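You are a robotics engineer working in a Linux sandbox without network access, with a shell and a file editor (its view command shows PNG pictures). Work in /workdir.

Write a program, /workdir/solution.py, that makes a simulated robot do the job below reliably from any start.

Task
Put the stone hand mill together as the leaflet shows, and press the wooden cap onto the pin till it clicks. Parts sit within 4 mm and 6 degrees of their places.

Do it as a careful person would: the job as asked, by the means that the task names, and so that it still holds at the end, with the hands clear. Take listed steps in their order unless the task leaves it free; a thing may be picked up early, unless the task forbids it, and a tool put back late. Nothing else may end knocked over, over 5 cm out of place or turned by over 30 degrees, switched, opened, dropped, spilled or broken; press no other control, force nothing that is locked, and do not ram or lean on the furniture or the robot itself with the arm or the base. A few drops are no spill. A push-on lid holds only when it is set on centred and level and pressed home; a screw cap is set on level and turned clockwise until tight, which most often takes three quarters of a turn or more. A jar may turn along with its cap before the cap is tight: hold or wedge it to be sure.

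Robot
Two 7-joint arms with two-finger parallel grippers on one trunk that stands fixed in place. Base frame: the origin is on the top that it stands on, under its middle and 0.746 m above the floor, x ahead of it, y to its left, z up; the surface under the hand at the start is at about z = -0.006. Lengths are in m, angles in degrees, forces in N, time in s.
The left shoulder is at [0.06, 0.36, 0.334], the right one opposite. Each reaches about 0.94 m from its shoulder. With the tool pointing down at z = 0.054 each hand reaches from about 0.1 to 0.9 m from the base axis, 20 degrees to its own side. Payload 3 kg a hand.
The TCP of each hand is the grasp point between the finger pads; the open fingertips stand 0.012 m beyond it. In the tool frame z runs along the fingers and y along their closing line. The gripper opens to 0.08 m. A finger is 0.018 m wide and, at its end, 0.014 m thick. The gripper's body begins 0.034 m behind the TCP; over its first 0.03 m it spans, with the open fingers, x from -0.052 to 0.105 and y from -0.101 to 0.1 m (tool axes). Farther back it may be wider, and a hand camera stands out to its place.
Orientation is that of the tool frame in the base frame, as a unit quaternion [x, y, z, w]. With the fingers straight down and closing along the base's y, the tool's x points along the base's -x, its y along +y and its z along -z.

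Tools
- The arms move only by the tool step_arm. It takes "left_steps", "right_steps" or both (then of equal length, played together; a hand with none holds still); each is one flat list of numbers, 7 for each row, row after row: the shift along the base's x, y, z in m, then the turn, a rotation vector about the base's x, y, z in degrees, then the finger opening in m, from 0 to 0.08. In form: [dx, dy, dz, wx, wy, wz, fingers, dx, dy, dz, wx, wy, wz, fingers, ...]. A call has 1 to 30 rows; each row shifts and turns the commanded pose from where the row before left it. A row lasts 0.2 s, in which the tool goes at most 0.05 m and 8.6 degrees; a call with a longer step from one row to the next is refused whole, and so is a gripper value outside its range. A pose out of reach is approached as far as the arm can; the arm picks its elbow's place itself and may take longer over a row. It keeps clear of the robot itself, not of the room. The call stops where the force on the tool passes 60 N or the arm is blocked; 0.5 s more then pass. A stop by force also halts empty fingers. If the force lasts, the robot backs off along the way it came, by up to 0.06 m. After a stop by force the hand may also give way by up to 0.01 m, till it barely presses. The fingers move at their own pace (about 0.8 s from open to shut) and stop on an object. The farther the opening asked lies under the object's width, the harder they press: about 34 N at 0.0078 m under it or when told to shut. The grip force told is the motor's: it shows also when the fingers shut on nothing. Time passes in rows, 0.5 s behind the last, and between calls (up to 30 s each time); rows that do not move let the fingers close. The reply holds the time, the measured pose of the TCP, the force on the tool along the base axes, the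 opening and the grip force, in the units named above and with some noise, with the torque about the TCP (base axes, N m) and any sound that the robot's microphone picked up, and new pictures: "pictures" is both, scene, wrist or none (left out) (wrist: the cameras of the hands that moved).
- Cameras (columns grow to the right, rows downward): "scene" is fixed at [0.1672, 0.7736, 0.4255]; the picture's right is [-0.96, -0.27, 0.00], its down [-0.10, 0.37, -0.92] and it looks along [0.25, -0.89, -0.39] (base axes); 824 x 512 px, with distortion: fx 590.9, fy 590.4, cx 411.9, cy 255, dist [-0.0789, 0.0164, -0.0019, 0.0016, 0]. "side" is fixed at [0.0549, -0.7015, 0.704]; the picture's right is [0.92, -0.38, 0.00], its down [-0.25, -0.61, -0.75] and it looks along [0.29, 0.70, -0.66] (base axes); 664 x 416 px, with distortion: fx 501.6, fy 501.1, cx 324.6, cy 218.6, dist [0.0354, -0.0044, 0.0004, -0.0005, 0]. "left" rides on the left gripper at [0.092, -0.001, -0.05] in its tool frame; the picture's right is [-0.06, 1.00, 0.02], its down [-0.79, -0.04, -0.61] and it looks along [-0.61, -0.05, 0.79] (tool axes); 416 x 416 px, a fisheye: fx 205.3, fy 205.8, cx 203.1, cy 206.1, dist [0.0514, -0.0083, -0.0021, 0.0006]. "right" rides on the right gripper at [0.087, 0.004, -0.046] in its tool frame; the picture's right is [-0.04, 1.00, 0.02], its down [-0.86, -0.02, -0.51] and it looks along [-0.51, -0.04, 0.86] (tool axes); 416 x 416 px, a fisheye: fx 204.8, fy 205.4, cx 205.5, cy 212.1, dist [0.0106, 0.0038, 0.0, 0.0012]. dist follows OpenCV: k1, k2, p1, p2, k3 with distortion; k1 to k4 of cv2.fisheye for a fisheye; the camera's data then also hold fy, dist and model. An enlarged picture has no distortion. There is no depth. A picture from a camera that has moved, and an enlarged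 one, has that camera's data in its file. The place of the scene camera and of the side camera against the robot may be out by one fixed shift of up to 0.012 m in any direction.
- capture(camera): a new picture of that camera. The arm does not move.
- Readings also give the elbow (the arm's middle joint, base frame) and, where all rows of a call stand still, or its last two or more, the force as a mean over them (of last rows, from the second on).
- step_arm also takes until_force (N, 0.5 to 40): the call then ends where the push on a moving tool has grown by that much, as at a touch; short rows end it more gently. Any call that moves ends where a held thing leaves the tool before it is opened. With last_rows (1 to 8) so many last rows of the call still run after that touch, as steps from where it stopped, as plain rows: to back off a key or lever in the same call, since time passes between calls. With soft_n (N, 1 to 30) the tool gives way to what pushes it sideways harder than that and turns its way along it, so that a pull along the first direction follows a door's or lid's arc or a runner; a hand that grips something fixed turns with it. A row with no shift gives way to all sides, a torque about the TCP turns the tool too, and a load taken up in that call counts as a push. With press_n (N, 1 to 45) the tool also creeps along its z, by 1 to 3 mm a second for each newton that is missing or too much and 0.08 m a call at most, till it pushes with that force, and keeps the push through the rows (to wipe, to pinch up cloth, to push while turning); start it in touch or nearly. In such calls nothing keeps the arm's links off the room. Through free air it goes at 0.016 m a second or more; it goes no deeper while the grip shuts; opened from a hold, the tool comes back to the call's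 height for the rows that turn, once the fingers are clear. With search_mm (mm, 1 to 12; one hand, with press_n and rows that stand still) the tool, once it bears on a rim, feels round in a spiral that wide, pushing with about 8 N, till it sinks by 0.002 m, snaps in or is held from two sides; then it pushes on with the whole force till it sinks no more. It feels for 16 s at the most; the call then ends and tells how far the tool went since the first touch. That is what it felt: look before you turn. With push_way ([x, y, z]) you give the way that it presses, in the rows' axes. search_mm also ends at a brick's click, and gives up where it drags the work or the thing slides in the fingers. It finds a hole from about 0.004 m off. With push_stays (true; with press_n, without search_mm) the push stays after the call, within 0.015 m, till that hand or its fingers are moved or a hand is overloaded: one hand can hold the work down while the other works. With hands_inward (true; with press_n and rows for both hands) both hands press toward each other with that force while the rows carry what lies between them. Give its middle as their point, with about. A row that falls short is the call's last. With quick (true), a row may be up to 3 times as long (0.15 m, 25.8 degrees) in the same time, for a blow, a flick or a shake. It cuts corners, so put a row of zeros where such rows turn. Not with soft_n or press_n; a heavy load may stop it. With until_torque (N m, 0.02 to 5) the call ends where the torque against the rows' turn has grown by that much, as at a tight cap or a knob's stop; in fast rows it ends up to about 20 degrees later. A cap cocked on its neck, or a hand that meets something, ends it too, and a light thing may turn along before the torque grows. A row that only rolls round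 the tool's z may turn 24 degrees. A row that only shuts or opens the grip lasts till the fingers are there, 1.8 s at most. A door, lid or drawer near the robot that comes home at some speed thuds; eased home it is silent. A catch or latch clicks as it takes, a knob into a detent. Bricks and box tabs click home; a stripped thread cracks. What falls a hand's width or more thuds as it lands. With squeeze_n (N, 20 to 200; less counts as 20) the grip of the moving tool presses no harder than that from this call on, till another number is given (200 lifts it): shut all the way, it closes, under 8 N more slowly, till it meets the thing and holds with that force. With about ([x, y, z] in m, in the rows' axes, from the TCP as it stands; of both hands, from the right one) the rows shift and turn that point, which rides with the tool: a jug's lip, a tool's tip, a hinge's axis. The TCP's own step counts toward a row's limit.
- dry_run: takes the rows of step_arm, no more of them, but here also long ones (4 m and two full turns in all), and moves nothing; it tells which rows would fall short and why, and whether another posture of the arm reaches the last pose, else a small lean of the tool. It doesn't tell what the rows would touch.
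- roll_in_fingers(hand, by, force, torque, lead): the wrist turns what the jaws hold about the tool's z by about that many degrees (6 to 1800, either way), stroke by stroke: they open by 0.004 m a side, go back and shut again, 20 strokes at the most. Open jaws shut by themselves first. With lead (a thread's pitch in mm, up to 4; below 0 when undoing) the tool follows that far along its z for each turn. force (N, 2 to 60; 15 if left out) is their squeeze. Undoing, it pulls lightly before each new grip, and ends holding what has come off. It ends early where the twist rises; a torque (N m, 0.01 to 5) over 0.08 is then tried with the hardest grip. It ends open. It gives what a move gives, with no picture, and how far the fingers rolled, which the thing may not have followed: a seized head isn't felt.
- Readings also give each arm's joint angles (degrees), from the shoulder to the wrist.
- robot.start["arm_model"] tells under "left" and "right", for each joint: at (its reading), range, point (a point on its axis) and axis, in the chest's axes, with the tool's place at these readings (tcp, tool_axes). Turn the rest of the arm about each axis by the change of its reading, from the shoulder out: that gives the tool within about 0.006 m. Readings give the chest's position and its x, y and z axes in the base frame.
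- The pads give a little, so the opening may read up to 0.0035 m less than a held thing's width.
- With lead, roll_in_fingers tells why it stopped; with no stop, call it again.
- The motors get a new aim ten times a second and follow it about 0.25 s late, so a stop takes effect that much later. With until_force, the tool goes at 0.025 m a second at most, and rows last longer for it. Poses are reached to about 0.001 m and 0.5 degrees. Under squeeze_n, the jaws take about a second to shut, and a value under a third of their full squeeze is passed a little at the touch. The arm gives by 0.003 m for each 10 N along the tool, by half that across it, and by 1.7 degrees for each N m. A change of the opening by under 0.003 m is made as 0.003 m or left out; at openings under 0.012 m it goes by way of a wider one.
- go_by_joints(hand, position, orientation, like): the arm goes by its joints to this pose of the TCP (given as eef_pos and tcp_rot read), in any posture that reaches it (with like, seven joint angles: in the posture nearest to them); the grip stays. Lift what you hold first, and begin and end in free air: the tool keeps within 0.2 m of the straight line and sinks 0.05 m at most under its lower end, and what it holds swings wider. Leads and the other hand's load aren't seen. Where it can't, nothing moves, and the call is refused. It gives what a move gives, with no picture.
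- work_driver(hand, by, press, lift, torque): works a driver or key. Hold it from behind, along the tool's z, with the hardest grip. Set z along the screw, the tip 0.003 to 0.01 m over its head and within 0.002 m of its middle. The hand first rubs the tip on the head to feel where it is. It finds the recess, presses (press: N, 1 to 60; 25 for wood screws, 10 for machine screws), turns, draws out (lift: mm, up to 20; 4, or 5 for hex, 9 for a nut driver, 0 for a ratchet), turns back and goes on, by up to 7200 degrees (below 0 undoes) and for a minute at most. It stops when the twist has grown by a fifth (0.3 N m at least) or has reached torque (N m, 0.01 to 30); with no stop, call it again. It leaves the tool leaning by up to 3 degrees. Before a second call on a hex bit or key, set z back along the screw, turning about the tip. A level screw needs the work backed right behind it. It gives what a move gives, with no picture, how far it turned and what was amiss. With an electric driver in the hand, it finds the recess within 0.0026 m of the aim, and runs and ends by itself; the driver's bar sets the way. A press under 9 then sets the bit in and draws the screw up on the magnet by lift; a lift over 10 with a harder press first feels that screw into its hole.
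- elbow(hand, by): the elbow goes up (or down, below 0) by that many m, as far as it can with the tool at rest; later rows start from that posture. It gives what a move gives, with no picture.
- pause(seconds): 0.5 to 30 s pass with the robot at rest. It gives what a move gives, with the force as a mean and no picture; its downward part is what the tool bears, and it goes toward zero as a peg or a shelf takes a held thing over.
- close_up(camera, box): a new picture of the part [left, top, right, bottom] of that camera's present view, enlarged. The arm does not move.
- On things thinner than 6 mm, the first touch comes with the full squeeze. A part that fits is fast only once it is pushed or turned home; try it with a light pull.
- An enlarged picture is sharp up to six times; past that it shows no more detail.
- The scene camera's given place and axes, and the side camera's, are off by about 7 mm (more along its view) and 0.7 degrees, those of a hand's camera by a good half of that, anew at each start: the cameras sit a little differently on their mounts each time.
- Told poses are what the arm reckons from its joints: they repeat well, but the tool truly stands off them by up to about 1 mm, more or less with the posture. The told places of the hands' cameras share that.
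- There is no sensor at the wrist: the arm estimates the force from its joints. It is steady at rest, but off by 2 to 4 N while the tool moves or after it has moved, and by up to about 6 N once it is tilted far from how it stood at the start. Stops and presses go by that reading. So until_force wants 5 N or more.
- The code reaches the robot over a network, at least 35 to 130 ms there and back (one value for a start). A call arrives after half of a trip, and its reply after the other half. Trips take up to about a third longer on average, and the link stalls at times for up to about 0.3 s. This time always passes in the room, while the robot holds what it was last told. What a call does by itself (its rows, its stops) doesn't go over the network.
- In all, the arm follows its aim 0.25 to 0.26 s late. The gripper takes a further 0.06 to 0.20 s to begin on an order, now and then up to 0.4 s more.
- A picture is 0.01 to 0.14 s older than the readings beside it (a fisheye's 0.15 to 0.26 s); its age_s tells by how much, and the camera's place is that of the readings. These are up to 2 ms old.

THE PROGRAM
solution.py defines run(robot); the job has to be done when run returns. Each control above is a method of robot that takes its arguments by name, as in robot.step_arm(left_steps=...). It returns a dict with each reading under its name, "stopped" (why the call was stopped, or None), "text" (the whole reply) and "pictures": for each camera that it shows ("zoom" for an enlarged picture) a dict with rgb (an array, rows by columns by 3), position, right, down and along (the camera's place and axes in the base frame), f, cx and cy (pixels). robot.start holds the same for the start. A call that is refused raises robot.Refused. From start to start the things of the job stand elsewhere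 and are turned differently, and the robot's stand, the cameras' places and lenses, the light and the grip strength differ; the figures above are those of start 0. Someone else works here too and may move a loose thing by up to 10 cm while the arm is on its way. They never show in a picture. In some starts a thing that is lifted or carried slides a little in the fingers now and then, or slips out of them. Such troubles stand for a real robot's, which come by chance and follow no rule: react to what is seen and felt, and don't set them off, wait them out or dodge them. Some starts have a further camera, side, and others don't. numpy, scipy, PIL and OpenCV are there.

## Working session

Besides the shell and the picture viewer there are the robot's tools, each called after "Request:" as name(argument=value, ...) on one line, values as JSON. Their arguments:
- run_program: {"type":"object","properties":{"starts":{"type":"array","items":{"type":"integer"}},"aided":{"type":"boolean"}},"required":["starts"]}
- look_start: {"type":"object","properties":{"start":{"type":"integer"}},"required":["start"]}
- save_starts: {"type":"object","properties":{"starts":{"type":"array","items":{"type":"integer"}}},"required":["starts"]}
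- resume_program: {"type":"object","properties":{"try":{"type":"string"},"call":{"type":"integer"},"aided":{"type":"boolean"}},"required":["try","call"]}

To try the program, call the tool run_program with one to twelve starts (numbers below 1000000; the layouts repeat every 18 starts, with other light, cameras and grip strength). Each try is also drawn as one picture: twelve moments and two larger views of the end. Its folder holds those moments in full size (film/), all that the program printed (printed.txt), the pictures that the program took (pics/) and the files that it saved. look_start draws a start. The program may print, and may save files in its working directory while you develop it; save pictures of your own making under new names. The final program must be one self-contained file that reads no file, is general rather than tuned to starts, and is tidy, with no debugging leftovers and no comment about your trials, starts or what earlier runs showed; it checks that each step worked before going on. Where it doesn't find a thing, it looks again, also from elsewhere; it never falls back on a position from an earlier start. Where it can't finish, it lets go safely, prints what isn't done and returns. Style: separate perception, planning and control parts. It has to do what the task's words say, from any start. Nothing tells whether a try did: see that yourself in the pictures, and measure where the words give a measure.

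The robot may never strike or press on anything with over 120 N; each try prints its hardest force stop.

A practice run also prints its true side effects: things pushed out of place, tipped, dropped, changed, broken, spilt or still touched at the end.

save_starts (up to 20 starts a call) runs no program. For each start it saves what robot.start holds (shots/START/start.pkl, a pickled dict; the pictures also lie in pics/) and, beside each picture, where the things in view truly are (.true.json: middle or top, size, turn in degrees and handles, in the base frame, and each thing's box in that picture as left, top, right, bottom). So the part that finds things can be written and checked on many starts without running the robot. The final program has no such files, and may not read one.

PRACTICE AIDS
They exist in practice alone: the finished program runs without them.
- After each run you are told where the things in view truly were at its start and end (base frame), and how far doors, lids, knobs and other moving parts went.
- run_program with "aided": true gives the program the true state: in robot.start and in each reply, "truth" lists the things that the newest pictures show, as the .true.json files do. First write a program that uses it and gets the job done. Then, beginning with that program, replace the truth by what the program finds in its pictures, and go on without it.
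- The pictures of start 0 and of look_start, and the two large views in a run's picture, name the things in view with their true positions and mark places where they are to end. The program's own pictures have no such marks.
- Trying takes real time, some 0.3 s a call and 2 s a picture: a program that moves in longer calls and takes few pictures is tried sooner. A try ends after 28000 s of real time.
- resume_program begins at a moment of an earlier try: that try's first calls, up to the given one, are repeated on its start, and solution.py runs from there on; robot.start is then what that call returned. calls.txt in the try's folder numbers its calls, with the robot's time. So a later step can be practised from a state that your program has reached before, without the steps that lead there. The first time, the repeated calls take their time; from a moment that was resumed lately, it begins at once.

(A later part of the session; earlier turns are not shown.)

```bash
cd /workdir && cat src/d_planning.py
```

```text
# ======================================================================================
# Planning
# ======================================================================================

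UPPER_ARM, FOREARM, ELBOW_OFFSET, WRIST_LENGTH, WRIST_OFFSET = 0.316, 0.384, 0.0825, 0.207, 0.088
COLUMN_RADIUS, PLINTH_HEIGHT, SHOULDER_RADIUS, SELF_MARGIN = 0.078, 0.17, 0.065, 0.024
TRAVEL_HEIGHT = 0.125
WAY_DOWN = (0.14, 0.07, 0)
WORK_HALF_WIDTH = 0.57
LAST_RESORT = 25

# The parts in the leaflet's order, each with the part that carries it and its place on that part.
SEATS = {
    "pin": ("base", (0, 0, BORE_FLOOR)),
    "stone": ("base", (0, 0, BED_HEIGHT)),
    "bridge": ("stone", (0, 0, STONE_HEIGHT - SLOT_DEPTH)),
    "cap": ("base", (0, 0, BORE_FLOOR + PIN_SHOULDER)),
    "handle": ("stone", (0, HANDLE_OFFSET, STONE_HEIGHT - HANDLE_HOLE_DEPTH)),
}
MOST_SKEW = {"pin": 6, "stone": 1.5, "bridge": 4, "cap": 10, "handle": 5}
TAKERS = {"pin": ["base"], "stone": ["base"], "bridge": ["stone", "pin"], "cap": ["pin"], "handle": ["stone"]}


@dataclass(frozen=True)
class Stroke:
    """How a part goes in (mm): its way from the first touch, how short of home it is let go,
    how much shorter it may stop, and the push (N) that ends the stroke."""
    way: float
    short: float
    allowance: float
    force: float = 8


STROKES = {"pin": Stroke(24, 0.5, 12), "stone": Stroke(47.6, 6, 3, force=18), "bridge": Stroke(27.6, 3.5, 3),
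           "cap": Stroke(9, 0, 5), "handle": Stroke(HANDLE_HOLE_DEPTH, 0.5, 10)}


def signed_angle(a, b, about):
    return np.degrees(np.arctan2(dot(np.cross(a, b), about), dot(a, b)))


def barrier(value, easy, limit):
    """A cost that grows from zero at easy to four at the limit, and is infinite beyond it."""
    part = np.maximum((value - easy) / (limit - easy), 0)
    return np.where(part <= 1, 4 * part ** 2, np.inf)


def corner(a, b, opposite):
    """A triangle's angle (rad) between its sides a and b."""
    return np.arccos(np.clip((a * a + b * b - opposite ** 2) / (2 * a * b), -1, 1))


def away_from(thing, tool):
    """The level direction from a thing's middle to the hand."""
    return unit((origin(tool) - thing.middle) * (X + Y))


def is_among(pose, poses):
    """Whether the pose is much like one of the others."""
    return any(length((origin(pose) - origin(other)) / [1, 1, 4]) < 0.03 and length(turn_between(pose, other)) < 10
               for other in poses)


def mast_clearance(points):
    """The distance to the mast, which stands on a wide foot between the arms and leans back."""
    radius = np.interp(points[:, 2], (0.1, 0.15), (0.08, 0.02 + SELF_MARGIN))
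    return (length(points[:, :2] + np.outer(points[:, 2], (0.15, 0))) - radius).min()


class Limb:
    """How an arm moves and what room its hand takes up. A posture is a row of seven joint angles.

    barred lists the poses that the arm has failed to get to."""

    def __init__(self, shoulder, model, camera):
        self.shoulder, self.camera = shoulder, camera
        self.signs = np.where(np.arange(7) % 2, 1, np.sign(model["axis"][0][2]))
        low, high = model["range"][6]
        self.rolls = self.signs[6] * np.arange(low + 12, high - 12, 4)
        self.hand, self.wrist = hand_points(), wrist_points() * [1, self.signs[0], 1]
        self.camera_body = camera_points(origin(camera.told_mount))
        self.barred = []

    def bearing(self, point):
        return heading(point - self.shoulder)

    def tool(self, posture):
        links = [self.shoulder, 0 * Z, 0 * Z, (ELBOW_OFFSET, 0, UPPER_ARM), (-ELBOW_OFFSET, 0, FOREARM), 0 * Z,
                 (-WRIST_OFFSET, 0, WRIST_LENGTH)]
        pose = np.eye(4)
        for link, angle, joint in zip(links, posture * self.signs, (Z, Y, Z, Y, Z, Y, Z)):
            pose = pose @ shift(link) @ turn(angle * joint)
        return pose

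    def postures(self, tool, heights):
        """Rough postures and their strain, for the pose raised by each height and for each roll of the hand."""
        roll = np.radians(self.rolls)[:, None]
        hinge = np.sin(roll) * tool[:3, 0] + np.cos(roll) * tool[:3, 1]
        wrist = (origin(tool) - self.shoulder - WRIST_LENGTH * axis(tool) + np.array(heights)[:, None, None] * Z
                 + WRIST_OFFSET * (np.cos(roll) * tool[:3, 0] - np.sin(roll) * tool[:3, 1]))
        reach, ahead = length(wrist)[..., None], unit(wrist)
        upper, fore = np.hypot(UPPER_ARM, ELBOW_OFFSET), np.hypot(FOREARM, ELBOW_OFFSET)
        rise = corner(upper, reach, fore) + np.arctan(ELBOW_OFFSET / UPPER_ARM)
        fall = corner(fore, reach, upper) + np.arctan(ELBOW_OFFSET / FOREARM)

        # The elbow has to swing round the line to the wrist till the forearm stands square to the hinge.
        normal = np.cross(ahead, hinge)
        aside = dot(ahead, hinge) / np.tan(fall) / np.maximum(length(normal)[..., None], 1e-6)
        normal, aside = unit(normal), np.clip(aside, -1, 1)
        elbow = aside * np.cross(normal, ahead) + np.sqrt(1 - aside ** 2) * normal * np.sign(normal[..., 2:])
        elbow_axis, forearm = np.cross(elbow, ahead), np.cos(fall) * ahead - np.sin(fall) * elbow

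        out = length(wrist[..., :2])[..., None]
        bend = np.degrees(rise + fall)
        twist, flex = signed_angle(elbow_axis, hinge, forearm), signed_angle(forearm, axis(tool), hinge)
        bearing, stoop = np.degrees([np.arctan2(wrist[..., 1:2], wrist[..., :1]), np.arctan2(out, wrist[..., 2:]) - rise])
        strain = (barrier(np.abs(elbow_axis[..., 2:]), 0, 0.3) + barrier(np.abs(aside), 0.8, 0.99)
                  + barrier(bend, 163, 172) + barrier(bend, 125, 45) + barrier(out, 0.23, 0.198)
                  + barrier(np.abs(twist), 0, 152) + barrier(flex, -8, -26) + (roll / 2.5) ** 2)
        angles = np.broadcast_arrays(bearing, stoop, 0, bend, twist, flex, self.rolls[:, None])
        return np.concatenate(angles, -1) * self.signs, strain[..., 0]

    def stances(self, tool, heights):
        """The rough postures in which the pose, raised by each height in turn, is easiest to reach, and their strain."""
        postures, strain = self.postures(tool, heights)
        best = strain.max(0).argmin()
        return postures[:, best], np.inf if is_among(tool, self.barred) else strain[:, best].max()

    def stance(self, tool, heights=(0,)):
        """The same for the last height alone."""
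        postures, strain = self.stances(tool, heights)
        return postures[-1], strain

    def settle(self, tool, near, same_roll):
        """The posture that reaches the pose exactly and lies nearest to the given one."""
        def errors(posture):
            pose = self.tool(posture)
            return [*(origin(pose) - origin(tool)) / MM, *turn_between(tool, pose) * 4,
                    *(posture - near) * [0.01, 0.01, 0.01, 0.01, 0.01, 0.01, 0.01 + 0.1 * same_roll]]
        return least_squares(errors, near, method="lm", xtol=1e-4).x

    def body(self, posture):
        """Points on the hand (less its fingers), its camera and the wrist, in the tool frame."""
        flex, roll = (posture * self.signs)[5:]
        wrist = turn(-roll * Z) @ shift([WRIST_OFFSET, 0, -WRIST_LENGTH]) @ turn(-flex * Y)
        return np.concatenate([self.hand, self.camera_body, apply(wrist, self.wrist)])

    def aim(self, target, distance, twist, pitch, line):
        """The tool pose whose camera has the target at this distance along a line of sight of its own."""
        pose = turn(self.bearing(target) * Z) @ turn(pitch * Y) @ turn(twist * Z) @ FINGERS_DOWN
        return shift(target - apply(pose @ self.camera.mount, unit(line) * distance)) @ pose


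class Scene:
    """What is known of the table and the things on it.

    dead_ends lists poses of parts from which no hand could take them further."""

    def __init__(self, shoulders, midline):
        self.columns = np.array(shoulders)[:, :2]
        self.things, self.dead_ends = {}, []
        self.table, self.scale, self.midline = 0.0, 1.0, midline

    @property
    def free_height(self):
        """The height above which only things that are already known can be met."""
        return self.table + (TRAVEL_HEIGHT if "leaflet" in self.things else SHAPES["leaflet"].height * MM + 0.03)

    @property
    def far_edge(self):
        """The leaflet stands at the back of the table; a wall may follow right behind it."""
        leaflet = self.things.get("leaflet")
        return leaflet.pose[0, 3] + leaflet.shape.high[0] * MM if leaflet else 0.7

    def add(self, *things):
        self.things.update((thing.kind, thing) for thing in things)

    def others(self, *kinds):
        return [thing for kind, thing in self.things.items() if kind not in kinds]

    def column_clearance(self, points):
        return length(points[:, None, :2] - self.columns).min(initial=np.inf) - COLUMN_RADIUS

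    def clearance(self, points, *ignored, enough=0.03):
        """The least distance from the points to the table, its edges, the robot's columns and the things."""
        least = min(enough, points[:, 2].min() - self.table, self.far_edge - points[:, 0].max(),
                    WORK_HALF_WIDTH - np.abs(points[:, 1] - self.midline).max(),
                    self.column_clearance(points), mast_clearance(points))
        for thing in self.others(*ignored):
            near = points[length(points - thing.middle) < thing.extent + least]
            least = thing.distance(near).min(initial=least)
        return least

    def spots(self, levels=(0,)):
        """A grid over the work area, at these heights above the table (nominal millimetres)."""
        grid = lattice(np.arange(CELL, self.far_edge - CELL, CELL),
                       self.midline + span_of(WORK_HALF_WIDTH - CELL / 2, CELL),
                       self.table + np.array(levels) * self.scale * MM)
        return grid[length(grid[:, None, :2] - self.columns).min(1) > COLUMN_RADIUS]

    def resting_spots(self):
        """Where a loose part may rest: on the table, on a board, or on the mill."""
        base = self.things["base"]
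        high = self.spots((BORE_FLOOR, BED_HEIGHT, BED_HEIGHT + STONE_HEIGHT - 4, BORE_FLOOR + PIN_SHOULDER))
        return np.concatenate([self.spots((0, BOARD_SIZE[2])), high[length((high - base.middle)[:, :2]) < 0.11]])

    def is_over_bed(self, thing):
        return length((thing.middle - self.things["base"].middle)[:2]) < STONE_RADIUS * self.scale * MM

    def is_round_pin(self, stone):
        return length(origin(stone.pose) - origin(self.seat("stone"))) < EYE_RADIUS * stone.mm

    def seat(self, kind):
        """The pose that a part has in the finished mill."""
        carrier, place = SEATS[kind]
        return self.things[carrier].pose @ shift(np.array(place) * self.scale * MM)

    def is_seated(self, kind):
        if kind not in self.things or SEATS[kind][0] not in self.things:
            return False
        thing = self.things[kind]
        goal = thing.at(self.seat(kind))
        skew = thing.tilt
        if kind == "bridge":
            skew = min(angle_between(sign * thing.pose[:3, 0], goal.pose[:3, 0]) for sign in (1, -1))
        return length((thing.middle - goal.middle) / [4, 4, 3]) < MM and skew < MOST_SKEW[kind]

    def is_capped(self):
        """Whether the cap sits on the pin's tip, pressed home or not."""
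        cap = self.things.get("cap")
        if cap is None:
            return False
        offset = origin(cap.pose) - origin(self.seat("cap"))
        return length(offset[:2]) < 4 * MM and abs(offset[2]) < 12 * MM and cap.tilt < 15

    def seated_poses(self, thing):
        if thing.kind == "bridge":
            turns = [0 * Z, 180 * Z, 180 * X, 180 * Y]
        elif thing.kind == "stone" and self.is_round_pin(thing):
            turns = [(heading(thing.pose[:3, 0]) - heading(self.seat("stone")[:3, 0])) * Z]
        else:
            turns = [angle * Z for angle in range(0, 360, 15)]
        seated = thing.at(self.seat(thing.kind))
        return [seated.moved(turn_about(seated.middle, seated.pose[:3, :3] @ degrees)) for degrees in turns]


def arm_clearance(scene, limb, tool, posture, *ignored):
    """The room round the hand, its camera and the wrist, less the margin that the robot keeps from itself."""
    body = apply(tool, limb.body(posture))
    other_shoulder = limb.shoulder * [1, -1, 1] + np.outer([-1, 0, 1], SHOULDER_RADIUS * Y)
    return min(scene.clearance(body, *ignored), scene.column_clearance(apply(tool, limb.hand)) - SELF_MARGIN,
               scene.column_clearance(body[body[:, 2] < PLINTH_HEIGHT]) - SELF_MARGIN / 2,
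               length(body[:, None] - other_shoulder).min() - SHOULDER_RADIUS - SELF_MARGIN / 2)


def joint_line(postures, step):
    """Postures on the way through the given ones, between which no big joint turns by more than the step."""
    for start, end in zip(postures, postures[1:]):
        count = int(np.abs((end - start) / [1, 1, 1, 1, 2, 2, 2]).max() / step) + 1
        yield from np.linspace(start, end, count + 1)[1:]


def crossing(scene, limb, posture, goal, carried, sink=0.0):
    """Postures that lead over the things, from straight above the hand to straight above the goal.

    carried are the points of the fingers and their load, in the tool frame; sink tells how much
    lower than the goal the hand is to go later. Gives None if there is no such way."""
    def room(posture):
        tool = limb.tool(posture)
        return min(arm_clearance(scene, limb, tool, posture), scene.clearance(apply(tool, carried)),
                   apply(tool, points)[:, 2].min() - scene.free_height + 0.022)

    def ways(first, last):
        yield [first, last]
        halfway = limb.tool((first + last) / 2)
        inward = (origin(start) + origin(goal)) / 2 - origin(halfway) - 0.04 * X
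        via = limb.settle(shift(inward * (X + Y)) @ halfway, (first + last) / 2, False)
        if limb.stance(limb.tool(via))[1] < np.inf:
            yield [first, via, last]

    start, points = limb.tool(posture), np.concatenate([limb.hand, limb.camera_body, carried])
    for floor in scene.free_height + np.arange(0, 0.25, 0.025):
        up, down = (max(floor - apply(pose, points)[:, 2].min(), 0) for pose in (start, goal))
        (_, at_goal, above), strain = limb.stances(goal, (-sink, 0, down))
        if strain == np.inf or arm_clearance(scene, limb, goal, at_goal) < 0:
            break
        first = limb.settle(shift(up * Z) @ start, posture, False)
        last = limb.settle(shift(down * Z) @ goal, above, True)
        needed = min(room(first) - 2 * MM, room(last) - 2 * MM, 0.012)
        for way in ways(first, last):
            if all(room(between) > needed for between in joint_line(way, 3)):
                return way
    return None


def viewpoints(scene, limb, target, distance, twist, pitch, rise):
    """Poses above the things to look at the target from; those most like the wish come first.

    rise tells how far above the picture's middle the target is to appear."""
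    changes = lattice((1, 1.2, 1.45, 1.75), range(-40, 41, 8), (0, 0.35, -0.35, 0.7, -0.7))
< truncated lines 301-325 >
... fitted to it."""
    centre, radius = {"base": (BOSS_HEIGHT * Z, 12), "pin": ((PIN_LENGTH - 6) * Z, 5),
                      "stone": (STONE_HEIGHT * Z, 30)}[taker.kind]
    if kind == "handle":
        centre, radius = centre + HANDLE_OFFSET * Y, HANDLE_HOLE_RADIUS
    elif kind == "stone":
        centre, radius = BED_HEIGHT * Z, STONE_RADIUS
    return apply(taker.pose, ring(centre, radius) * taker.mm)


@dataclass(frozen=True, eq=False)
class Grip:
    """A tool pose in which the fingers close on a part, and the part as it lies once they have closed."""
    tool: np.ndarray
    held: Thing
    width: float
    opening: float
    cost: float


@dataclass(frozen=True, eq=False)
class Plan:
    side: str
    grip: Grip
    goal: Thing
    cost: float
    final: bool = False

    @property
    def end(self):
        return self.goal.pose @ inverse(self.grip.held.pose) @ self.grip.tool


# How much wider than a part the fingers stand as they come down round it: as a rule, and in a tight spot.
PLAY, TIGHT_PLAY = 12 * MM, 5 * MM

# Where a round part may be pinched: the height and the diameter there (mm), and what that costs.
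WAISTS = {"pin": [(46, 10, 0), (52, 10, 0.5), (38, 10, 2), (20, 14, 3), (8, 14, 4), (58, 10, 5), (1, 14, 7)],
          "cap": [(9, 26, 0), (12, 26, 0.5)],
          "handle": [(70, 27, 0), (62, 27, 0.5), (48, 25, 2), (80, 26, 3), (34, 24, 4.5), (12, 16, 7)]}

# Where on a pad the part may bear (along the tool's x and z, in mm), and what that costs.
PAD_CONTACTS = [(0, 1, 0), (0, 6, 0.3), (0, 8, 0.6), (4, 8, 1.2), (-4, 8, 1.2), (6, 9, 3), (-6, 9, 3)]


def closing_on(line, up=Z):
    """The most nearly upright tool orientation that closes along the line."""
    pose = np.eye(4)
    across = unit(np.cross(up, line))
    pose[:3, :3] = np.column_stack([across, line, np.cross(across, line)])
    return pose


def stone_grips(scene, stone):
    """One finger goes into the eye and one against the rim, clear of the slots.

    The fingers bear the stone only if they reach far down its wall; beside the pin there is room for their tips alone."""
    wall, top = (STONE_RADIUS - EYE_RADIUS) * stone.mm + 2 * MM, stone.on_axis(STONE_HEIGHT)
    depth, opening, to_pin = min(STONE_HEIGHT * stone.mm - 4 * MM, 26 * MM), wall + PLAY, 0 * Z
    if scene.is_round_pin(stone):
        depth, opening = np.interp(stone.scale, (0.93, 1.05), (8.5, 10)) * MM, wall + 4 * MM
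        to_pin = origin(scene.seat("stone")) - origin(stone.pose)
    for side, slant, sign in itertools.product((90, 270), range(-30, 31, 10), (1, -1)):
        out = (stone.pose @ turn((side + slant) * Z))[:3, 0]
        place = top + out * (STONE_RADIUS * stone.mm - wall / 2) + axis(stone.pose) * (FINGERTIP - depth)
        if to_pin @ out < MM:
            yield Grip(shift(place) @ closing_on(sign * out, axis(stone.pose)), stone, wall, opening, (slant / 25) ** 2)


def skewed(thing, point, line, width, obstacles):
    """Ways to close on a long part askew: the pads turn it till it lies flat against them.

    Gives the part as it then lies, the closing line, the opening needed, and the cost."""
    step = 11 if thing.kind == "cap" else 22
    for skew in [0] if thing.is_tall else range(-44, 45, step):
        angle, motion = np.radians(abs(skew)), turn_about(point, skew * Z)
        if thing.moved(motion).overlap(obstacles) < thing.overlap(obstacles) + 0.002:
            opening = width / np.cos(angle) + PAD_WIDTH * np.tan(angle) + PLAY
            yield thing.moved(motion), motion[:3, :3] @ line, opening, abs(skew) / 5


def bar_pinches(bar, obstacles):
    long_way, wide_way, up = bar.pose[:3, :3].T
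    faces = [face for face in (wide_way, up) if abs(face[2]) < 0.72]
    for face, offset in itertools.product(faces, (0, 12, -12, 29, -29)):
        point, across = bar.middle + offset * bar.mm * long_way, unit(face - face[2] * Z)
        width = (abs(across @ wide_way) * BRIDGE_SIZE[1] + abs(across @ up) * BRIDGE_SIZE[2]) * bar.mm
        righted = bar.moved(turn_about(point, swing(face, across)))
        for held, line, opening, cost in skewed(righted, point, across, width, obstacles):
            for back, sign in itertools.product(np.outer((3, -3, 6, -6), np.cross(line, held.pose[:3, 0])), (1, -1)):
                if back[2] > -1:
                    yield Grip(shift(point + back * MM) @ closing_on(sign * line), held, BRIDGE_SIZE[1] * bar.mm,
                               opening, cost + (offset / 20) ** 2 + 1.5 * (length(back) - 3))


def round_pinches(thing, obstacles):
    def pinches(point, width, closings, cost):
        for (held, line, opening, extra), sign in itertools.product(closings, (1, -1)):
            yield Grip(shift(point) @ closing_on(sign * line), held, width, opening, cost + extra)

    along = unit(axis(thing.pose) * (X + Y))
    for height, diameter, cost in WAISTS[thing.kind]:
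        point, width = thing.on_axis(height), diameter * thing.mm
        if 10 < thing.tilt < 170:
            closings = skewed(thing, point, np.cross(along, Z), width, obstacles)
        else:
            closings = [(thing, (thing.pose @ turn(yaw * Z))[:3, 0], width + PLAY, 0) for yaw in range(0, 180, 15)]
        yield from pinches(point, width, closings, cost)
    if abs(thing.tilt - 90) < (22 if thing.kind == "cap" else 12):
        span, level = thing.shape.height * thing.mm, levelled(thing)
        yield from pinches(thing.middle, span, skewed(level, thing.middle, along, span, obstacles), 5)


def grips(scene, thing):
    if thing.kind == "stone":
        return list(stone_grips(scene, thing))
    pinches = list((bar_pinches if thing.kind == "bridge" else round_pinches)(thing, scene.others(thing.kind)))
    pinches += [replace(pinch, opening=pinch.opening - PLAY + TIGHT_PLAY, cost=pinch.cost + 4) for pinch in pinches]
    return [replace(pinch, tool=pinch.tool @ turn(pitch * Y) @ shift(-np.array([x, 0, z]) * MM), cost=pinch.cost + cost)
            for pinch in pinches if pinch.opening <= WIDE_OPEN for pitch in range(-55, 56, 11)
            for x, z, cost in PAD_CONTACTS if x == 0 or abs(pitch) > 20]


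def lean_cost(tool):
    lean = angle_between(axis(tool), -Z)
    return (lean / 22) ** 2 if lean < 72 else np.inf


def posture_cost(limb, tool):
    """How awkward it is for the arm to come down to a pose; infinite where it cannot."""
    return lean_cost(tool) + limb.stance(tool, WAY_DOWN)[1]


def tightness(room, easy, tight, least):
    """A cost that grows as the room shrinks; less room than tight is taken only as a last resort."""
    return barrier(room, easy, tight) / 2.5 if room >= tight else LAST_RESORT + 3 * barrier(room, tight, least)


def crowding_cost(scene, limb, tool, opening, thing):
    """How close the hand comes to anything on its way down to a pose where it holds the thing."""
    heights = 0, 0.015, 0.04, 0.07, TRAVEL_HEIGHT
    way = [shift(height * Z) @ tool for height in heights]
    fingers = np.concatenate([apply(pose, finger_points(round(opening, 3))) for pose in way[:-1]])
    ignored = ("stone", "pin") if thing.kind == "stone" else (thing.kind,)
    cost = tightness(scene.clearance(fingers, *ignored, enough=6 * MM) / MM, 6, 1, -1.5)
    if cost == np.inf or thing.distance(apply(tool, limb.hand)).min() < 3 * MM:
        return np.inf
    room = np.inf
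    for pose, posture in zip(way, limb.stances(tool, heights)[0]):
        room = min(room, arm_clearance(scene, limb, pose, posture, thing.kind) / MM)
        if room < 0:
            break
    return cost + tightness(room, 15, 5, 2)


def best_plan(scene, limbs, thing, goals, most_lean, most_cost):
    """The best way to take the thing to one of the goals in one grip; None if there is none.

    Cheap estimates are refined only while they lead the queue."""
    def refinements(side, grip):
        hold = inverse(grip.held.pose) @ grip.tool
        ends = goal_poses @ hold
        upright = np.flatnonzero(-ends[:, 2, 2] > np.cos(np.radians(most_lean)))
        least = lean_cost(ends[ends[:, 2, 2].argmin()]) if len(upright) else np.inf
        yield grip.cost + lean_cost(grip.tool) + least, None
        cost = grip.cost + posture_cost(limbs[side], grip.tool)
        yield cost + least, None
        cost += crowding_cost(scene, limbs[side], grip.tool, grip.opening, thing)
        yield cost + least, None
        alike = side, *hold[:3, :3].round(2).flat, *(origin(hold) / 0.03).round()
        if alike not in rankings:
            rankings[alike] = sorted((posture_cost(limbs[side], ends[i]), i) for i in upright)
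        best = Plan(side, grip, thing, np.inf)
        for estimate, i in rankings[alike][:24]:
            if cost + estimate + 1 >= best.cost:
                break
            yield cost + estimate, None
            total = cost + posture_cost(limbs[side], ends[i]) + crowding_cost(scene, limbs[side], ends[i], grip.opening, goals[i])
            best = min(best, Plan(side, grip, goals[i], total), key=lambda plan: plan.cost)
        yield best.cost, best

    goal_poses, rankings = np.reshape([goal.pose for goal in goals], (-1, 4, 4)), {}
    queue = [(grip.cost, i, None, refinements(side, grip))
             for i, (side, grip) in enumerate(itertools.product(limbs, grips(scene, thing)))]
    heapq.heapify(queue)
    while queue and queue[0][0] < most_cost:
        _, i, plan, steps = queue[0]
        if plan:
            return plan
        cost, plan = next(steps)
        heapq.heapreplace(queue, (cost, i, plan, steps))
    return None


def free_spots(scene, limbs, thing):
    """Free places on the table or on the plain board; those that are roomy and easy to reach come first."""
    footprint = np.concatenate([ring(0 * Z, part * (thing.extent + 0.01)) for part in (0.1, 0.5, 1)])
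    grid = lattice(np.arange(0.19, scene.far_edge - 0.1, 0.025), scene.midline + span_of(0.46, 0.025), [scene.table])
    board = scene.things.get("board")
    if board:
        on_board = board.distance(grid[:, None] + footprint + 5 * MM * Z).max(1) < 0
        grid[on_board, 2] += board.shape.height * board.mm
    spots = np.array([spot for spot in grid if scene.clearance(spot + footprint + 6 * MM * Z, thing.kind) > 4 * MM])
    headroom = np.min([other.distance(spots + 0.08 * Z) for other in scene.others(thing.kind)], 0)
    to_edges = np.minimum(scene.far_edge - spots[:, 0], WORK_HALF_WIDTH - np.abs(spots[:, 1] - scene.midline))
    crowding = np.maximum([(0.12 - headroom) / 0.02, (0.28 - to_edges) / 0.04, (0.26 - spots[:, 0]) / 0.03], 0).sum(0)
    for limb in itertools.cycle(limbs.values()):
        if crowding.min() == np.inf:
            return
        spot = spots[np.argmin(crowding + ((length((spots - limb.shoulder)[:, :2]) - 0.33) / 0.08) ** 2)]
        crowding[length(spots - spot) < 0.06] = np.inf
        yield spot


def levelled(thing):
    """The part in the nearest attitude in which it can rest on a level top."""
    ways = [*thing.pose[:3, :3].T] if thing.kind == "bridge" else [axis(thing.pose)]
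    if thing.kind != "bridge" and 45 < thing.tilt < 135:
        ways = [unit(Z - axis(thing.pose)[2] * axis(thing.pose))]
    up = max(ways, key=lambda way: abs(way[2]))
    return thing.moved(turn_about(thing.middle, swing(up * np.sign(up[2]), Z)))


def resting_poses(attitudes, spots):
    return [attitude.moved(turn(yaw * Z)).set_down(spot)
            for attitude in attitudes for spot in spots for yaw in range(0, 360, 20)]


def handier_attitudes(thing):
    """The attitudes that are a quarter turn at most away, and closer to the one that the part has in the mill."""
    def turned(direction, to):
        # Beside the low cap the hand has no room for a whole quarter turn; the cap tips the rest of the way.
        angle = min(angle_between(direction, to), 77 if thing.kind == "cap" else 180)
        return thing.moved(turn_about(thing.middle, angle * unit(swing(direction, to))))

    long_way, _, up = thing.pose[:3, :3].T
    if thing.kind == "bridge":
        # The hand is too wide to roll the bridge over near the table, so it goes by way of standing on end.
        way = long_way if abs(up[2]) < 0.7 and abs(long_way[2]) < 0.7 else up
        return [turned(sign * way, Z) for sign in (1, -1) if sign * way[2] > -0.5]
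    if thing.tilt > 160:
        return [turned(up, (thing.pose @ turn(yaw * Z))[:3, 0]) for yaw in range(0, 360, 60)]
    return [turned(up, up * (X + Y) if thing.tilt > 100 else Z)]


def turning_leans(thing):
    """How far the hand may lean as it takes a part for a quarter turn; below zero its camera is on top.

    The camera is underneath at one end of that turn, and leaves room for much lean only beside a tall part."""
    if thing.is_tall:
        return [45]
    return {"bridge": [-45], "cap": [-55 if thing.tilt > 135 else -33]}.get(thing.kind, [-45, 22])


def is_handy(scene, limbs, thing):
    """Whether a hand can lean in from the side from which the part gets its next quarter turn."""
    for attitude, limb, lean in itertools.product(handier_attitudes(thing), limbs.values(), turning_leans(thing)):
        rotation = turn_between(thing.pose, attitude.pose)
        if length(rotation) < 45:
            return True
        line, setback = unit(rotation), min(thing.extent / 2, 0.03)
        tool = shift(thing.middle) @ turn(-abs(lean) * line) @ closing_on(np.sign(lean) * line) @ shift(-setback * Z)
        posture, strain = limb.stance(tool, WAY_DOWN)
        if thing.kind == "bridge":
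            strain += limb.stance(tool @ turn(180 * Z), WAY_DOWN)[1] - 3
        if strain < 4 and arm_clearance(scene, limb, shift(0.01 * Z) @ tool, posture, thing.kind) > 0.012:
            return True
    return False


def staging_poses(scene, limbs, thing, attitudes):
    """Poses in which the part would lie handily, at the best few spots that have any."""
    choices = ([goal for goal in resting_poses(attitudes, [spot])
                if not is_among(goal.pose, scene.dead_ends) and is_handy(scene, limbs, levelled(goal))]
               for spot in free_spots(scene, limbs, thing))
    return sum(itertools.islice(filter(None, choices), 8), [])


def next_move(scene, limbs, thing):
    """The plan that takes a part into its seat, or else to a place from which it can be taken further."""
    lifted = shift(STROKES[thing.kind].short * thing.mm * Z)
    seats = [goal.moved(lifted) for goal in scene.seated_poses(thing)]
    direct = best_plan(scene, limbs, thing, seats, *((47, 10) if thing.kind == "bridge" else (72, LAST_RESORT - 1)))
    if direct:
        return replace(direct, final=True)
    if thing.kind == "stone" and scene.is_round_pin(thing):
        return None
    for attitudes, most_cost in ((handier_attitudes(thing), LAST_RESORT - 1), ([levelled(thing)], 4 * LAST_RESORT)):
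        plan = best_plan(scene, limbs, thing, staging_poses(scene, limbs, thing, attitudes), 62, most_cost)
        if plan:
            return plan
        scene.dead_ends.append(thing.pose)
    return None
```

```bash
cd /workdir && sed -n 385,431p src/a_geometry.py; cat src/c_finding.py; cat src/f_task.py
```

```text
FINGERTIP, PAD_WIDTH, WIDE_OPEN = 12 * MM, 18 * MM, 80 * MM


def finger_boxes(gap):
    """The fingers in the tool frame, as boxes (frame, low corner, high corner)."""
    boxes = []
    for side in (0, 180):
        pad = turn(side * Z) @ shift(gap / 2 * Y)
        shank = pad @ shift(np.array([0, 12, -5]) * MM) @ turn(30 * X)
        boxes += [(pad, (-9, 0, -5.5), (9, 15, 12)), (shank, (-10, -4, -22), (10, 4, 0)),
                  (pad, (-10.5, 12, -36), (10.5, 27, -23))]
    return [(frame, np.array(low) * MM, np.array(high) * MM) for frame, low, high in boxes]


PALM_BOX = (np.eye(4), np.array([-23, -103, -112]) * MM, np.array([23, 103, -34]) * MM)


@lru_cache(maxsize=None)
def finger_points(gap):
    return np.concatenate([apply(frame, box_surface(low, high, 4.5 * MM))
                           for frame, low, high in finger_boxes(gap)])


def points_on(*boxes):
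    """Points on boxes that are given as (low corner, high corner, spacing), in millimetres."""
    return np.concatenate([box_surface(np.array(low), np.array(high), step) for low, high, step in boxes]) * MM


def hand_points():
    """Points on the palm, its plug and the flange, in the tool frame."""
    return points_on((PALM_BOX[1] / MM, PALM_BOX[2] / MM, 11), ((-53, -19, -88), (-28, 19, -48), 11),
                     ((-48, -85, -165), (48, 85, -112), 25), ((-50, -50, -290), (50, 50, -165), 25))


def wrist_points():
    """Points on the wrist and the forearm; the wrist's hinge runs along y and the forearm comes from -z."""
    drum = [ring(y * Z, radius) for y, radius in ((-60, 20), (-35, 48), (20, 52), (75, 52), (105, 40), (125, 15))]
    strut = [ring(80 * Y - z * Z, 35) for z in (60, 120)]
    return np.concatenate([apply(turn(-90 * X), np.concatenate(drum)), *strut])[::2] * MM


def camera_points(camera):
    return points_on((camera / MM - (14, 16, 30), camera / MM + (24, 16, 6), 10), ((23, -7, -100), (85, 7, -68), 14))


# How each thing may rest: its tilt, and the turns to try with it (degrees).
ATTITUDES = {
    "base": [(0, [0])],
    "stone": [(0, range(0, 180, 15))],
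    "pin": [(0, [0]), (90, range(0, 360, 10))],
    "bridge": [(0, range(0, 180, 8)), (10, range(0, 360, 10)), (90, range(0, 90, 30))],
    "cap": [(0, [0]), (90, range(0, 360, 60)), (180, [0])],
    "handle": [(0, [0]), (86, range(0, 360, 10))],
    "board": [(0, range(0, 90, 3))],
    "leaflet": [(0, range(-24, 25, 2))],
}
SIZES = np.arange(0.88, 1.13, 0.04)
CELL = 0.06
CERTAIN, RECOGNISED, STILL_THERE, FAINT = 0.68, 0.55, 0.42, 0.35


def doubted(thing, obstacles):
    """The thing with its score lowered as far as it cuts into others."""
    return replace(thing, score=thing.score - thing.overlap(obstacles))


def candidates(kind, scales, spots, views, obstacles=(), count=1):
    """The likeliest places of a thing that rests near one of the spots, the best first."""
    guesses = [Thing(kind, turn(yaw * Z) @ turn(tilt * Y), scale).set_down(0 * Z)
               for scale in scales for tilt, yaws in ATTITUDES[kind] for yaw in yaws]
    steps = span_of(CELL / 2, 3 * MM)
    found = sweep(guesses, spots, lattice(steps, steps, [0]), views, obstacles)[:150]
    return distinct(best_first(doubted(thing, obstacles) for thing in found), 0.02, count)


def look_alikes(thing):
    """The thing in those poses that are hard to tell apart from afar."""
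    turns = {
        "stone": [0 * Z, 180 * Z],
        "pin": [0 * X, 180 * X],
        "handle": [0 * X, 180 * X],
        "bridge": [angle * X for angle in range(0, 180, 30)],
        "cap": [0 * X, 180 * X, *(apply(turn(angle * Z), 90 * X) for angle in range(0, 360, 60))],
        "rack": [angle * Z for angle in range(0, 360, 90)],
    }.get(thing.kind, [0 * Z])
    return [thing.moved(turn_about(thing.middle, thing.pose[:3, :3] @ degrees)) for degrees in turns]


def refine(guess, views, obstacles):
    """The exact pose of a thing that lies within a centimetre of the guess, from close views."""
    freedom = SLIDING if guess.kind == "base" else FREE
    rough = fit(guess, views, freedom, 6 * MM, obstacles)
    starts = [guess, *(rough.moved(shift(step * axis(rough.pose))) for step in span_of(freedom[2] / 2, 5 * MM))]
    return best_first(doubted(fit(start, views, freedom, 3 * MM, obstacles), obstacles) for start in starts)[0]


def identify(guess, views, obstacles):
    """The same for a thing that may also lie another way round, or somewhat farther off."""
    found = [refine(thing, views, obstacles) for thing in look_alikes(guess)]
    if best_first(found)[0].score < CERTAIN:
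        coarse = [view.coarsened() for view in views]
        for other in candidates(guess.kind, [guess.scale], [guess.foot], coarse, obstacles):
            found += [refine(thing, views, obstacles) for thing in look_alikes(other)]
    return best_first(found)[0]


def overview(views, spots):
    """The base and the leaflet, roughly; nothing unless both are seen."""
    found = candidates("base", SIZES, spots, views) + candidates("leaflet", [1.0], spots, views)
    return found if len(found) == 2 and found[0].score > 0.46 and found[1].score > 0.38 else []


def measure_base(face, views):
    """The base, with its size, from close views and a first guess at the middle of its face."""
    guesses = [Thing("base", shift(face - BED_HEIGHT * scale * MM * Z), scale) for scale in SIZES]
    best = best_first([fit(guess, views[:3], LEVEL_AND_SIZE, 6 * MM) for guess in guesses])[0]
    return fit(best, views, LEVEL_AND_SIZE, 2 * MM)


def find_board(views, spots, scale, obstacles):
    """The board that lies near one of the spots, with sockets or without; nothing if none is seen."""
    found = candidates("board", [scale], spots, views, obstacles)
    if not found:
        return []
    racks = [fit(rack, views, SLIDING) for rack in look_alikes(replace(found[0], kind="rack"))]
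    racks = best_first(racks)
    if racks[0].score > racks[-1].score + 0.06 and racks[0].score > 0.3:
        return racks[:1]
    near = spots[length(spots - found[0].middle) < 1.5 * CELL]
    return [board for board in candidates("board", SIZES, near, views, obstacles) if board.score > 0.45]


def track(thing, view, obstacles):
    """A thing that may have slid a little since it was measured."""
    return best_first([fit(thing, [view], TRACKED, reach * MM, obstacles) for reach in (1.5, 3, 6)])[0]


def find_held(thing, view, obstacles):
    """A part between the fingers, where it may have slid along the pads or turned about their line.

    One view hardly tells such a turn from a slide, so a large slip is believed only where it fits clearly better."""
    def best_fit(starts, reaches, slide, swivel):
        give = 0.1 if thing.kind in ("stone", "bridge") else 0.01
        freedom = (slide, 1 * MM, slide, give, swivel, give, 0)
        return best_first(fit(start, [view], freedom, reach * MM, obstacles, view.tool)
                          for start in starts for reach in reaches)[0]

    firm, slipped = best_fit([thing], (2, 5), 1 * MM, 0.005), best_fit([thing], (2, 5), 4 * MM, 0.2)
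    if max(firm.score, slipped.score) < CERTAIN:
        sag = 8 * X if thing.kind == "stone" else 15 * Y
        starts = [thing.moved(view.tool @ shift(np.array([x, 0, z]) * MM) @ turn(sign * sag) @ inverse(view.tool))
                  for x, z, sign in lattice((-6, 0, 6), (0, 6), (-1, 0, 1))]
        slipped = best_first([slipped, best_fit(starts, (5,), 4 * MM, 0.2)])[0]
    return slipped if slipped.score > firm.score + 0.08 else firm
class Fitter:
    """Picks the parts up and puts them in their places."""

    def __init__(self, crew):
        self.crew, self.scene = crew, crew.scene

    def go(self, arm, goal, sink):
        if not self.crew.travel(arm, goal, sink):
            arm.give_up(goal, f"the {arm.side} arm cannot get to its work")

    def choose(self, thing):
        """The best move for the part to which, and through which, its arm finds a way."""
        for _ in range(12):
            plan = next_move(self.scene, self.crew.limbs, thing)
            if plan is None:
                break
            arm, fingers = self.crew.arms[plan.side], finger_points(round(plan.grip.opening, 3))
            there = crossing(self.scene, arm.limb, arm.posture, plan.grip.tool, fingers)
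            loaded = np.concatenate([fingers, to_local(plan.grip.tool, plan.grip.held.surface())])
            if there and crossing(self.scene, arm.limb, there[-1], plan.end, loaded):
                return plan
            arm.limb.barred.append(plan.end if there else plan.grip.tool)
        raise Trouble(f"there is no way to take hold of the {thing.kind}")

    def confirm(self, arm, thing, tolerance):
        """Check that the part still lies in its place, as far as it can be seen from where the hand is."""
        view, others = arm.look(thing.surface(), 0.012), self.scene.others(thing.kind)
        if len(visible_outline(thing, view, others)[0]) < 30:
            return thing
        seen = track(thing, view, others)
        if seen.score < 0.4 or length(seen.middle - thing.middle) > tolerance:
            raise Trouble(f"the {thing.kind} is no longer where it was")
        return seen

    def grasp(self, arm, thing, grip):
        hold, settling = inverse(thing.pose) @ grip.tool, inverse(thing.pose) @ grip.held.pose
        tips = apply(grip.tool, finger_points(round(grip.opening, 3)))[:, 2].min()
        height = thing.surface()[:, 2].max() + 0.012 - tips
        arm.set_fingers(grip.opening)
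        self.go(arm, shift(height * Z) @ grip.tool, height)
        thing = self.confirm(arm, thing, 6 * MM)
        arm.glide(shift(height * Z) @ thing.pose @ hold)
        arm.creep([thing.pose @ hold])
        if not arm.is_at(thing.pose @ hold, 2.5 * MM):
            arm.give_up(grip.tool, f"the fingers did not get down beside the {thing.kind}")
        thing = self.confirm(arm, thing, 3 * MM)
        arm.set_fingers(0)
        if not 0.6 < arm.gap / grip.width < 1.5:
            arm.set_fingers(grip.opening)
            arm.give_up(grip.tool, f"the fingers did not close on the {thing.kind}")
        arm.load, arm.load_gap = thing.at(inverse(arm.pose) @ thing.pose @ settling), arm.gap

    def lift(self, arm):
        """Lift the gripped part a little and look at it; one that hangs badly goes straight down again."""
        start, load = arm.command, arm.load
        arm.rise(0.008, TOUCH_SPEED)
        arm.rise(0.022)
        del self.scene.things[load.kind]
        if not self.sees_load(arm) or length(arm.load.middle - load.middle) > 0.012 or arm.gap < 0.8 * arm.load_gap:
            self.lower(arm, start)
            raise Trouble(f"the {load.kind} did not sit well in the fingers")

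    def sees_load(self, arm):
        """See how the part sits in the fingers. Tells whether it could be made out."""
        view = arm.look(apply(arm.pose, arm.load.surface()), 0.008)
        held = find_held(arm.load.moved(arm.pose), view, self.scene.others())
        if held.score > FAINT:
            arm.load = held.moved(inverse(arm.pose))
        return held.score > FAINT

    def release(self, arm):
        """Open the fingers a little and draw them up clear of the part."""
        thing, arm.load = arm.load.moved(arm.pose), None
        self.scene.add(thing)
        if thing.kind == "stone":
            arm.opening = arm.gap + 3.5 * MM
            arm.play([shift(MM * away_from(thing, arm.pose)) @ arm.command] * 4)
        else:
            arm.set_fingers(arm.gap + 10 * MM)
        tips = apply(arm.pose, finger_points(round(arm.gap, 3)))[:, 2].min()
        arm.rise(0.012, 2 * TOUCH_SPEED)
        arm.rise(max(thing.surface()[:, 2].max() - tips, 0.02))

    def lower(self, arm, tool):
        """Let the held part down, till it touches or the hand is at the pose, and let it go."""
        arm.creep([tool], 20 if arm.load.kind == "stone" else 6)
        self.release(arm)

    def set_down(self, arm, goal):
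        """Put the held part down on the table."""
        self.go(arm, shift(HOVER * Z) @ goal.pose @ inverse(arm.load.pose), HOVER)
        if self.sees_load(arm):
            arm.glide(shift(0.012 * Z) @ goal.pose @ inverse(arm.load.pose))
        self.lower(arm, goal.pose @ inverse(arm.load.pose))

    def put_away(self, arm):
        """Get rid of the held part: on a free spot of the table, or else on whatever lies below it."""
        held = arm.load.moved(arm.pose)
        goals = resting_poses([held], list(free_spots(self.scene, {arm.side: arm.limb}, held))[:4])
        tools = [goal.pose @ inverse(arm.load.pose) for goal in goals]
        costs = [posture_cost(arm.limb, tool) + crowding_cost(self.scene, arm.limb, tool, arm.gap + 0.01, goal)
                 for goal, tool in zip(goals, tools)]
        for i in np.argsort(costs)[:10]:
            if costs[i] < np.inf and self.crew.travel(arm, shift(HOVER * Z) @ tools[i], HOVER):
                self.set_down(arm, goals[i])
                return
        self.lower(arm, shift((self.scene.table - apply(arm.pose, arm.carried())[:, 2].min()) * Z) @ arm.command)

    def sight(self, arm, kind):
        """Measure, past the held part, the things that are to take it."""
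        scene = self.scene
        held = arm.load.moved(arm.pose)
        for name in TAKERS[kind]:
            thing = scene.things[name]
            if name == "pin":
                view = arm.look(thing.on_axis(PIN_SHOULDER)[None], 0.022)
            else:
                view = arm.look(thing.surface(), 0.004)
            seen = track(thing, view, [held, *scene.others(name)])
            if seen.score < 0.4:
                raise Trouble(f"the {name} is not where it was")
            scene.add(seen)

    def way_in(self, arm, goal):
        """The tool poses that lead the held part from just above its first touch to its place."""
        stroke, short = STROKES[goal.kind].way, STROKES[goal.kind].short
        tool = goal.pose @ inverse(arm.load.pose)
        up = goal.mm * Z
        if goal.kind == "stone":
            aside = 10.5 * MM * away_from(goal, tool)
            offsets = [aside + (stroke + 3) * up, aside + short * up]
        elif goal.kind in ("bridge", "cap"):
            to_tip = (self.scene.things["pin"].on_axis(PIN_LENGTH) - goal.middle) * (X + Y)
            offsets = [to_tip + (stroke + 3) * up, to_tip + (stroke - 7) * up]
            offsets += [(SLOT_DEPTH + 3) * up, short * up] if goal.kind == "bridge" else []
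        else:
            offsets = [(stroke + 3) * up, short * up]
        return [shift(offset) @ tool for offset in offsets]

    def insert(self, arm, goal):
        """Lead the held part into its place and let it go; where it catches, look again and feel for the way."""
        kind, stroke = goal.kind, STROKES[goal.kind]
        variant = inverse(self.scene.seat(kind)) @ goal.pose
        for _ in range(4):
            pose = lookout(self.scene, arm.limb, self.way_in(arm, goal)[0], arm.load, arm.gap)
            self.go(arm, pose, 0.015 + stroke.way * MM)
            self.sight(arm, kind)
            if not self.sees_load(arm):
                raise Trouble(f"the {kind} cannot be made out in the fingers")
            goal = goal.at(self.scene.seat(kind) @ variant)
            entry, *way = self.way_in(arm, goal)
            arm.glide(entry)
            arm.creep(way, stroke.force)
            if kind != "stone" and arm.pose[2, 3] - way[-1][2, 3] > stroke.allowance * MM:
                arm.stay(3, press_n=8, search_mm=4, push_way=[0, 0, -1])
                arm.creep([shift(min(way[-1][2, 3] - arm.pose[2, 3], 0) * Z) @ arm.command], 6)
            if arm.pose[2, 3] - way[-1][2, 3] < stroke.allowance * MM:
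                self.release(arm)
                return
            arm.rise(entry[2, 3] - arm.pose[2, 3] + 5 * MM)
        raise Trouble(f"the {kind} does not go into its place")

    def centre_stone(self, arm, goal):
        """The stone was set on off centre, to leave room for the finger beside the pin: ease it down over the boss."""
        tool = goal.pose @ inverse(arm.load.pose)
        aside, outward = (arm.load.moved(arm.pose).middle - goal.middle) * (X + Y), MM * away_from(goal, tool)
        above = (BOSS_HEIGHT - BED_HEIGHT + 2) * goal.mm * Z
        arm.creep([shift(offset) @ tool for offset in (aside + above, 4 * outward + above, 0.8 * outward)], 25)
        self.release(arm)

    def advance(self, kind):
        """Take the part to the mill, or else to a place on the table where it lies more handily. Tells which it was."""
        thing = self.scene.things[kind]
        plan = self.choose(thing)
        arm, seated = self.crew.arms[plan.side], plan.goal.moved(shift(-STROKES[kind].short * thing.mm * Z))
        self.grasp(arm, thing, plan.grip)
        if kind == "stone" and self.scene.is_round_pin(thing):
            self.centre_stone(arm, seated)
        elif plan.final:
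            self.lift(arm)
            self.insert(arm, seated)
        else:
            self.lift(arm)
            self.set_down(arm, plan.goal)
        return plan.final

    def press_cap(self):
        """Press the cap home with shut fingers, harder and harder till it clicks."""
        cap = self.scene.things["cap"]
        top = cap.on_axis(cap.shape.height)
        for arm, twist in itertools.product(self.crew.nearest_first(top), (0, 50, -50)):
            tool = shift(top + FINGERTIP * Z) @ turn((arm.limb.bearing(top) + twist) * Z) @ FINGERS_DOWN
            arm.set_fingers(0)
            if self.crew.travel(arm, shift(8 * MM * Z) @ tool, 0.02):
                break
        else:
            raise Trouble("no hand can get above the cap")
        if arm.creep([shift(-0.012 * Z) @ tool]):
            raise Trouble("the fingers did not meet the cap")
        for force in (18, 32, 45):
            arm.stay(6, press_n=force)
            if self.crew.heard_click():
                break
        else:
            arm.follow([shift(-3 * MM * Z) @ arm.command], TOUCH_SPEED / 4, until_force=7)
        arm.rise(0.03)


class Job:
    """Takes the leaflet's steps in their order and sees that each has worked before the next."""

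    MOST_ROUNDS, MOST_TROUBLES = 60, 16

    def __init__(self, robot):
        self.crew = Crew(robot)
        self.scene, self.scout, self.fitter = self.crew.scene, Scout(self.crew), Fitter(self.crew)
        self.setbacks = Trouble, robot.Refused
        self.stock_taken = self.cap_pressed = self.in_doubt = False

    def open_steps(self):
        return [kind for kind in SEATS if not self.scene.is_seated(kind) or (kind == "cap" and not self.cap_pressed)]

    def free_hands(self):
        for arm in self.crew.arms.values():
            if arm.load:
                self.fitter.put_away(arm)

    def do_step(self, kind):
        if not self.stock_taken:
            self.crew.raise_hands()
            self.scout.take_stock()
            self.stock_taken, self.in_doubt = True, False
        if self.in_doubt or kind not in self.scene.things:
            self.free_hands()
            self.crew.raise_hands()
            self.scout.locate(kind)
            self.scout.review()
            self.in_doubt = False
        elif kind == "cap" and self.scene.is_capped():
            self.fitter.press_cap()
            self.cap_pressed = True
            self.scout.review()
        elif self.fitter.advance(kind):
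            self.scout.review()
        else:
            self.scout.locate(kind)

    def assemble(self):
        troubles = 0
        for _ in range(self.MOST_ROUNDS):
            if not self.open_steps() or troubles == self.MOST_TROUBLES:
                return
            try:
                self.do_step(self.open_steps()[0])
            except self.setbacks as trouble:
                print(f"Trouble: {trouble}.")
                self.in_doubt = True
                troubles += 1

    def withdraw(self):
        try:
            self.free_hands()
            for arm in self.crew.arms.values():
                self.crew.park(arm)
        except self.setbacks as trouble:
            print(f"Trouble: {trouble}.")

    def report(self):
        for kind in self.open_steps():
            print(f"Not done: the {kind} is not home.")
        if not self.open_steps():
            print("The mill is assembled" + ("." if self.crew.heard_click() else ", but the cap was not heard to click."))


def run(robot):
    job = Job(robot)
    job.assemble()
    job.withdraw()
    job.report()
```

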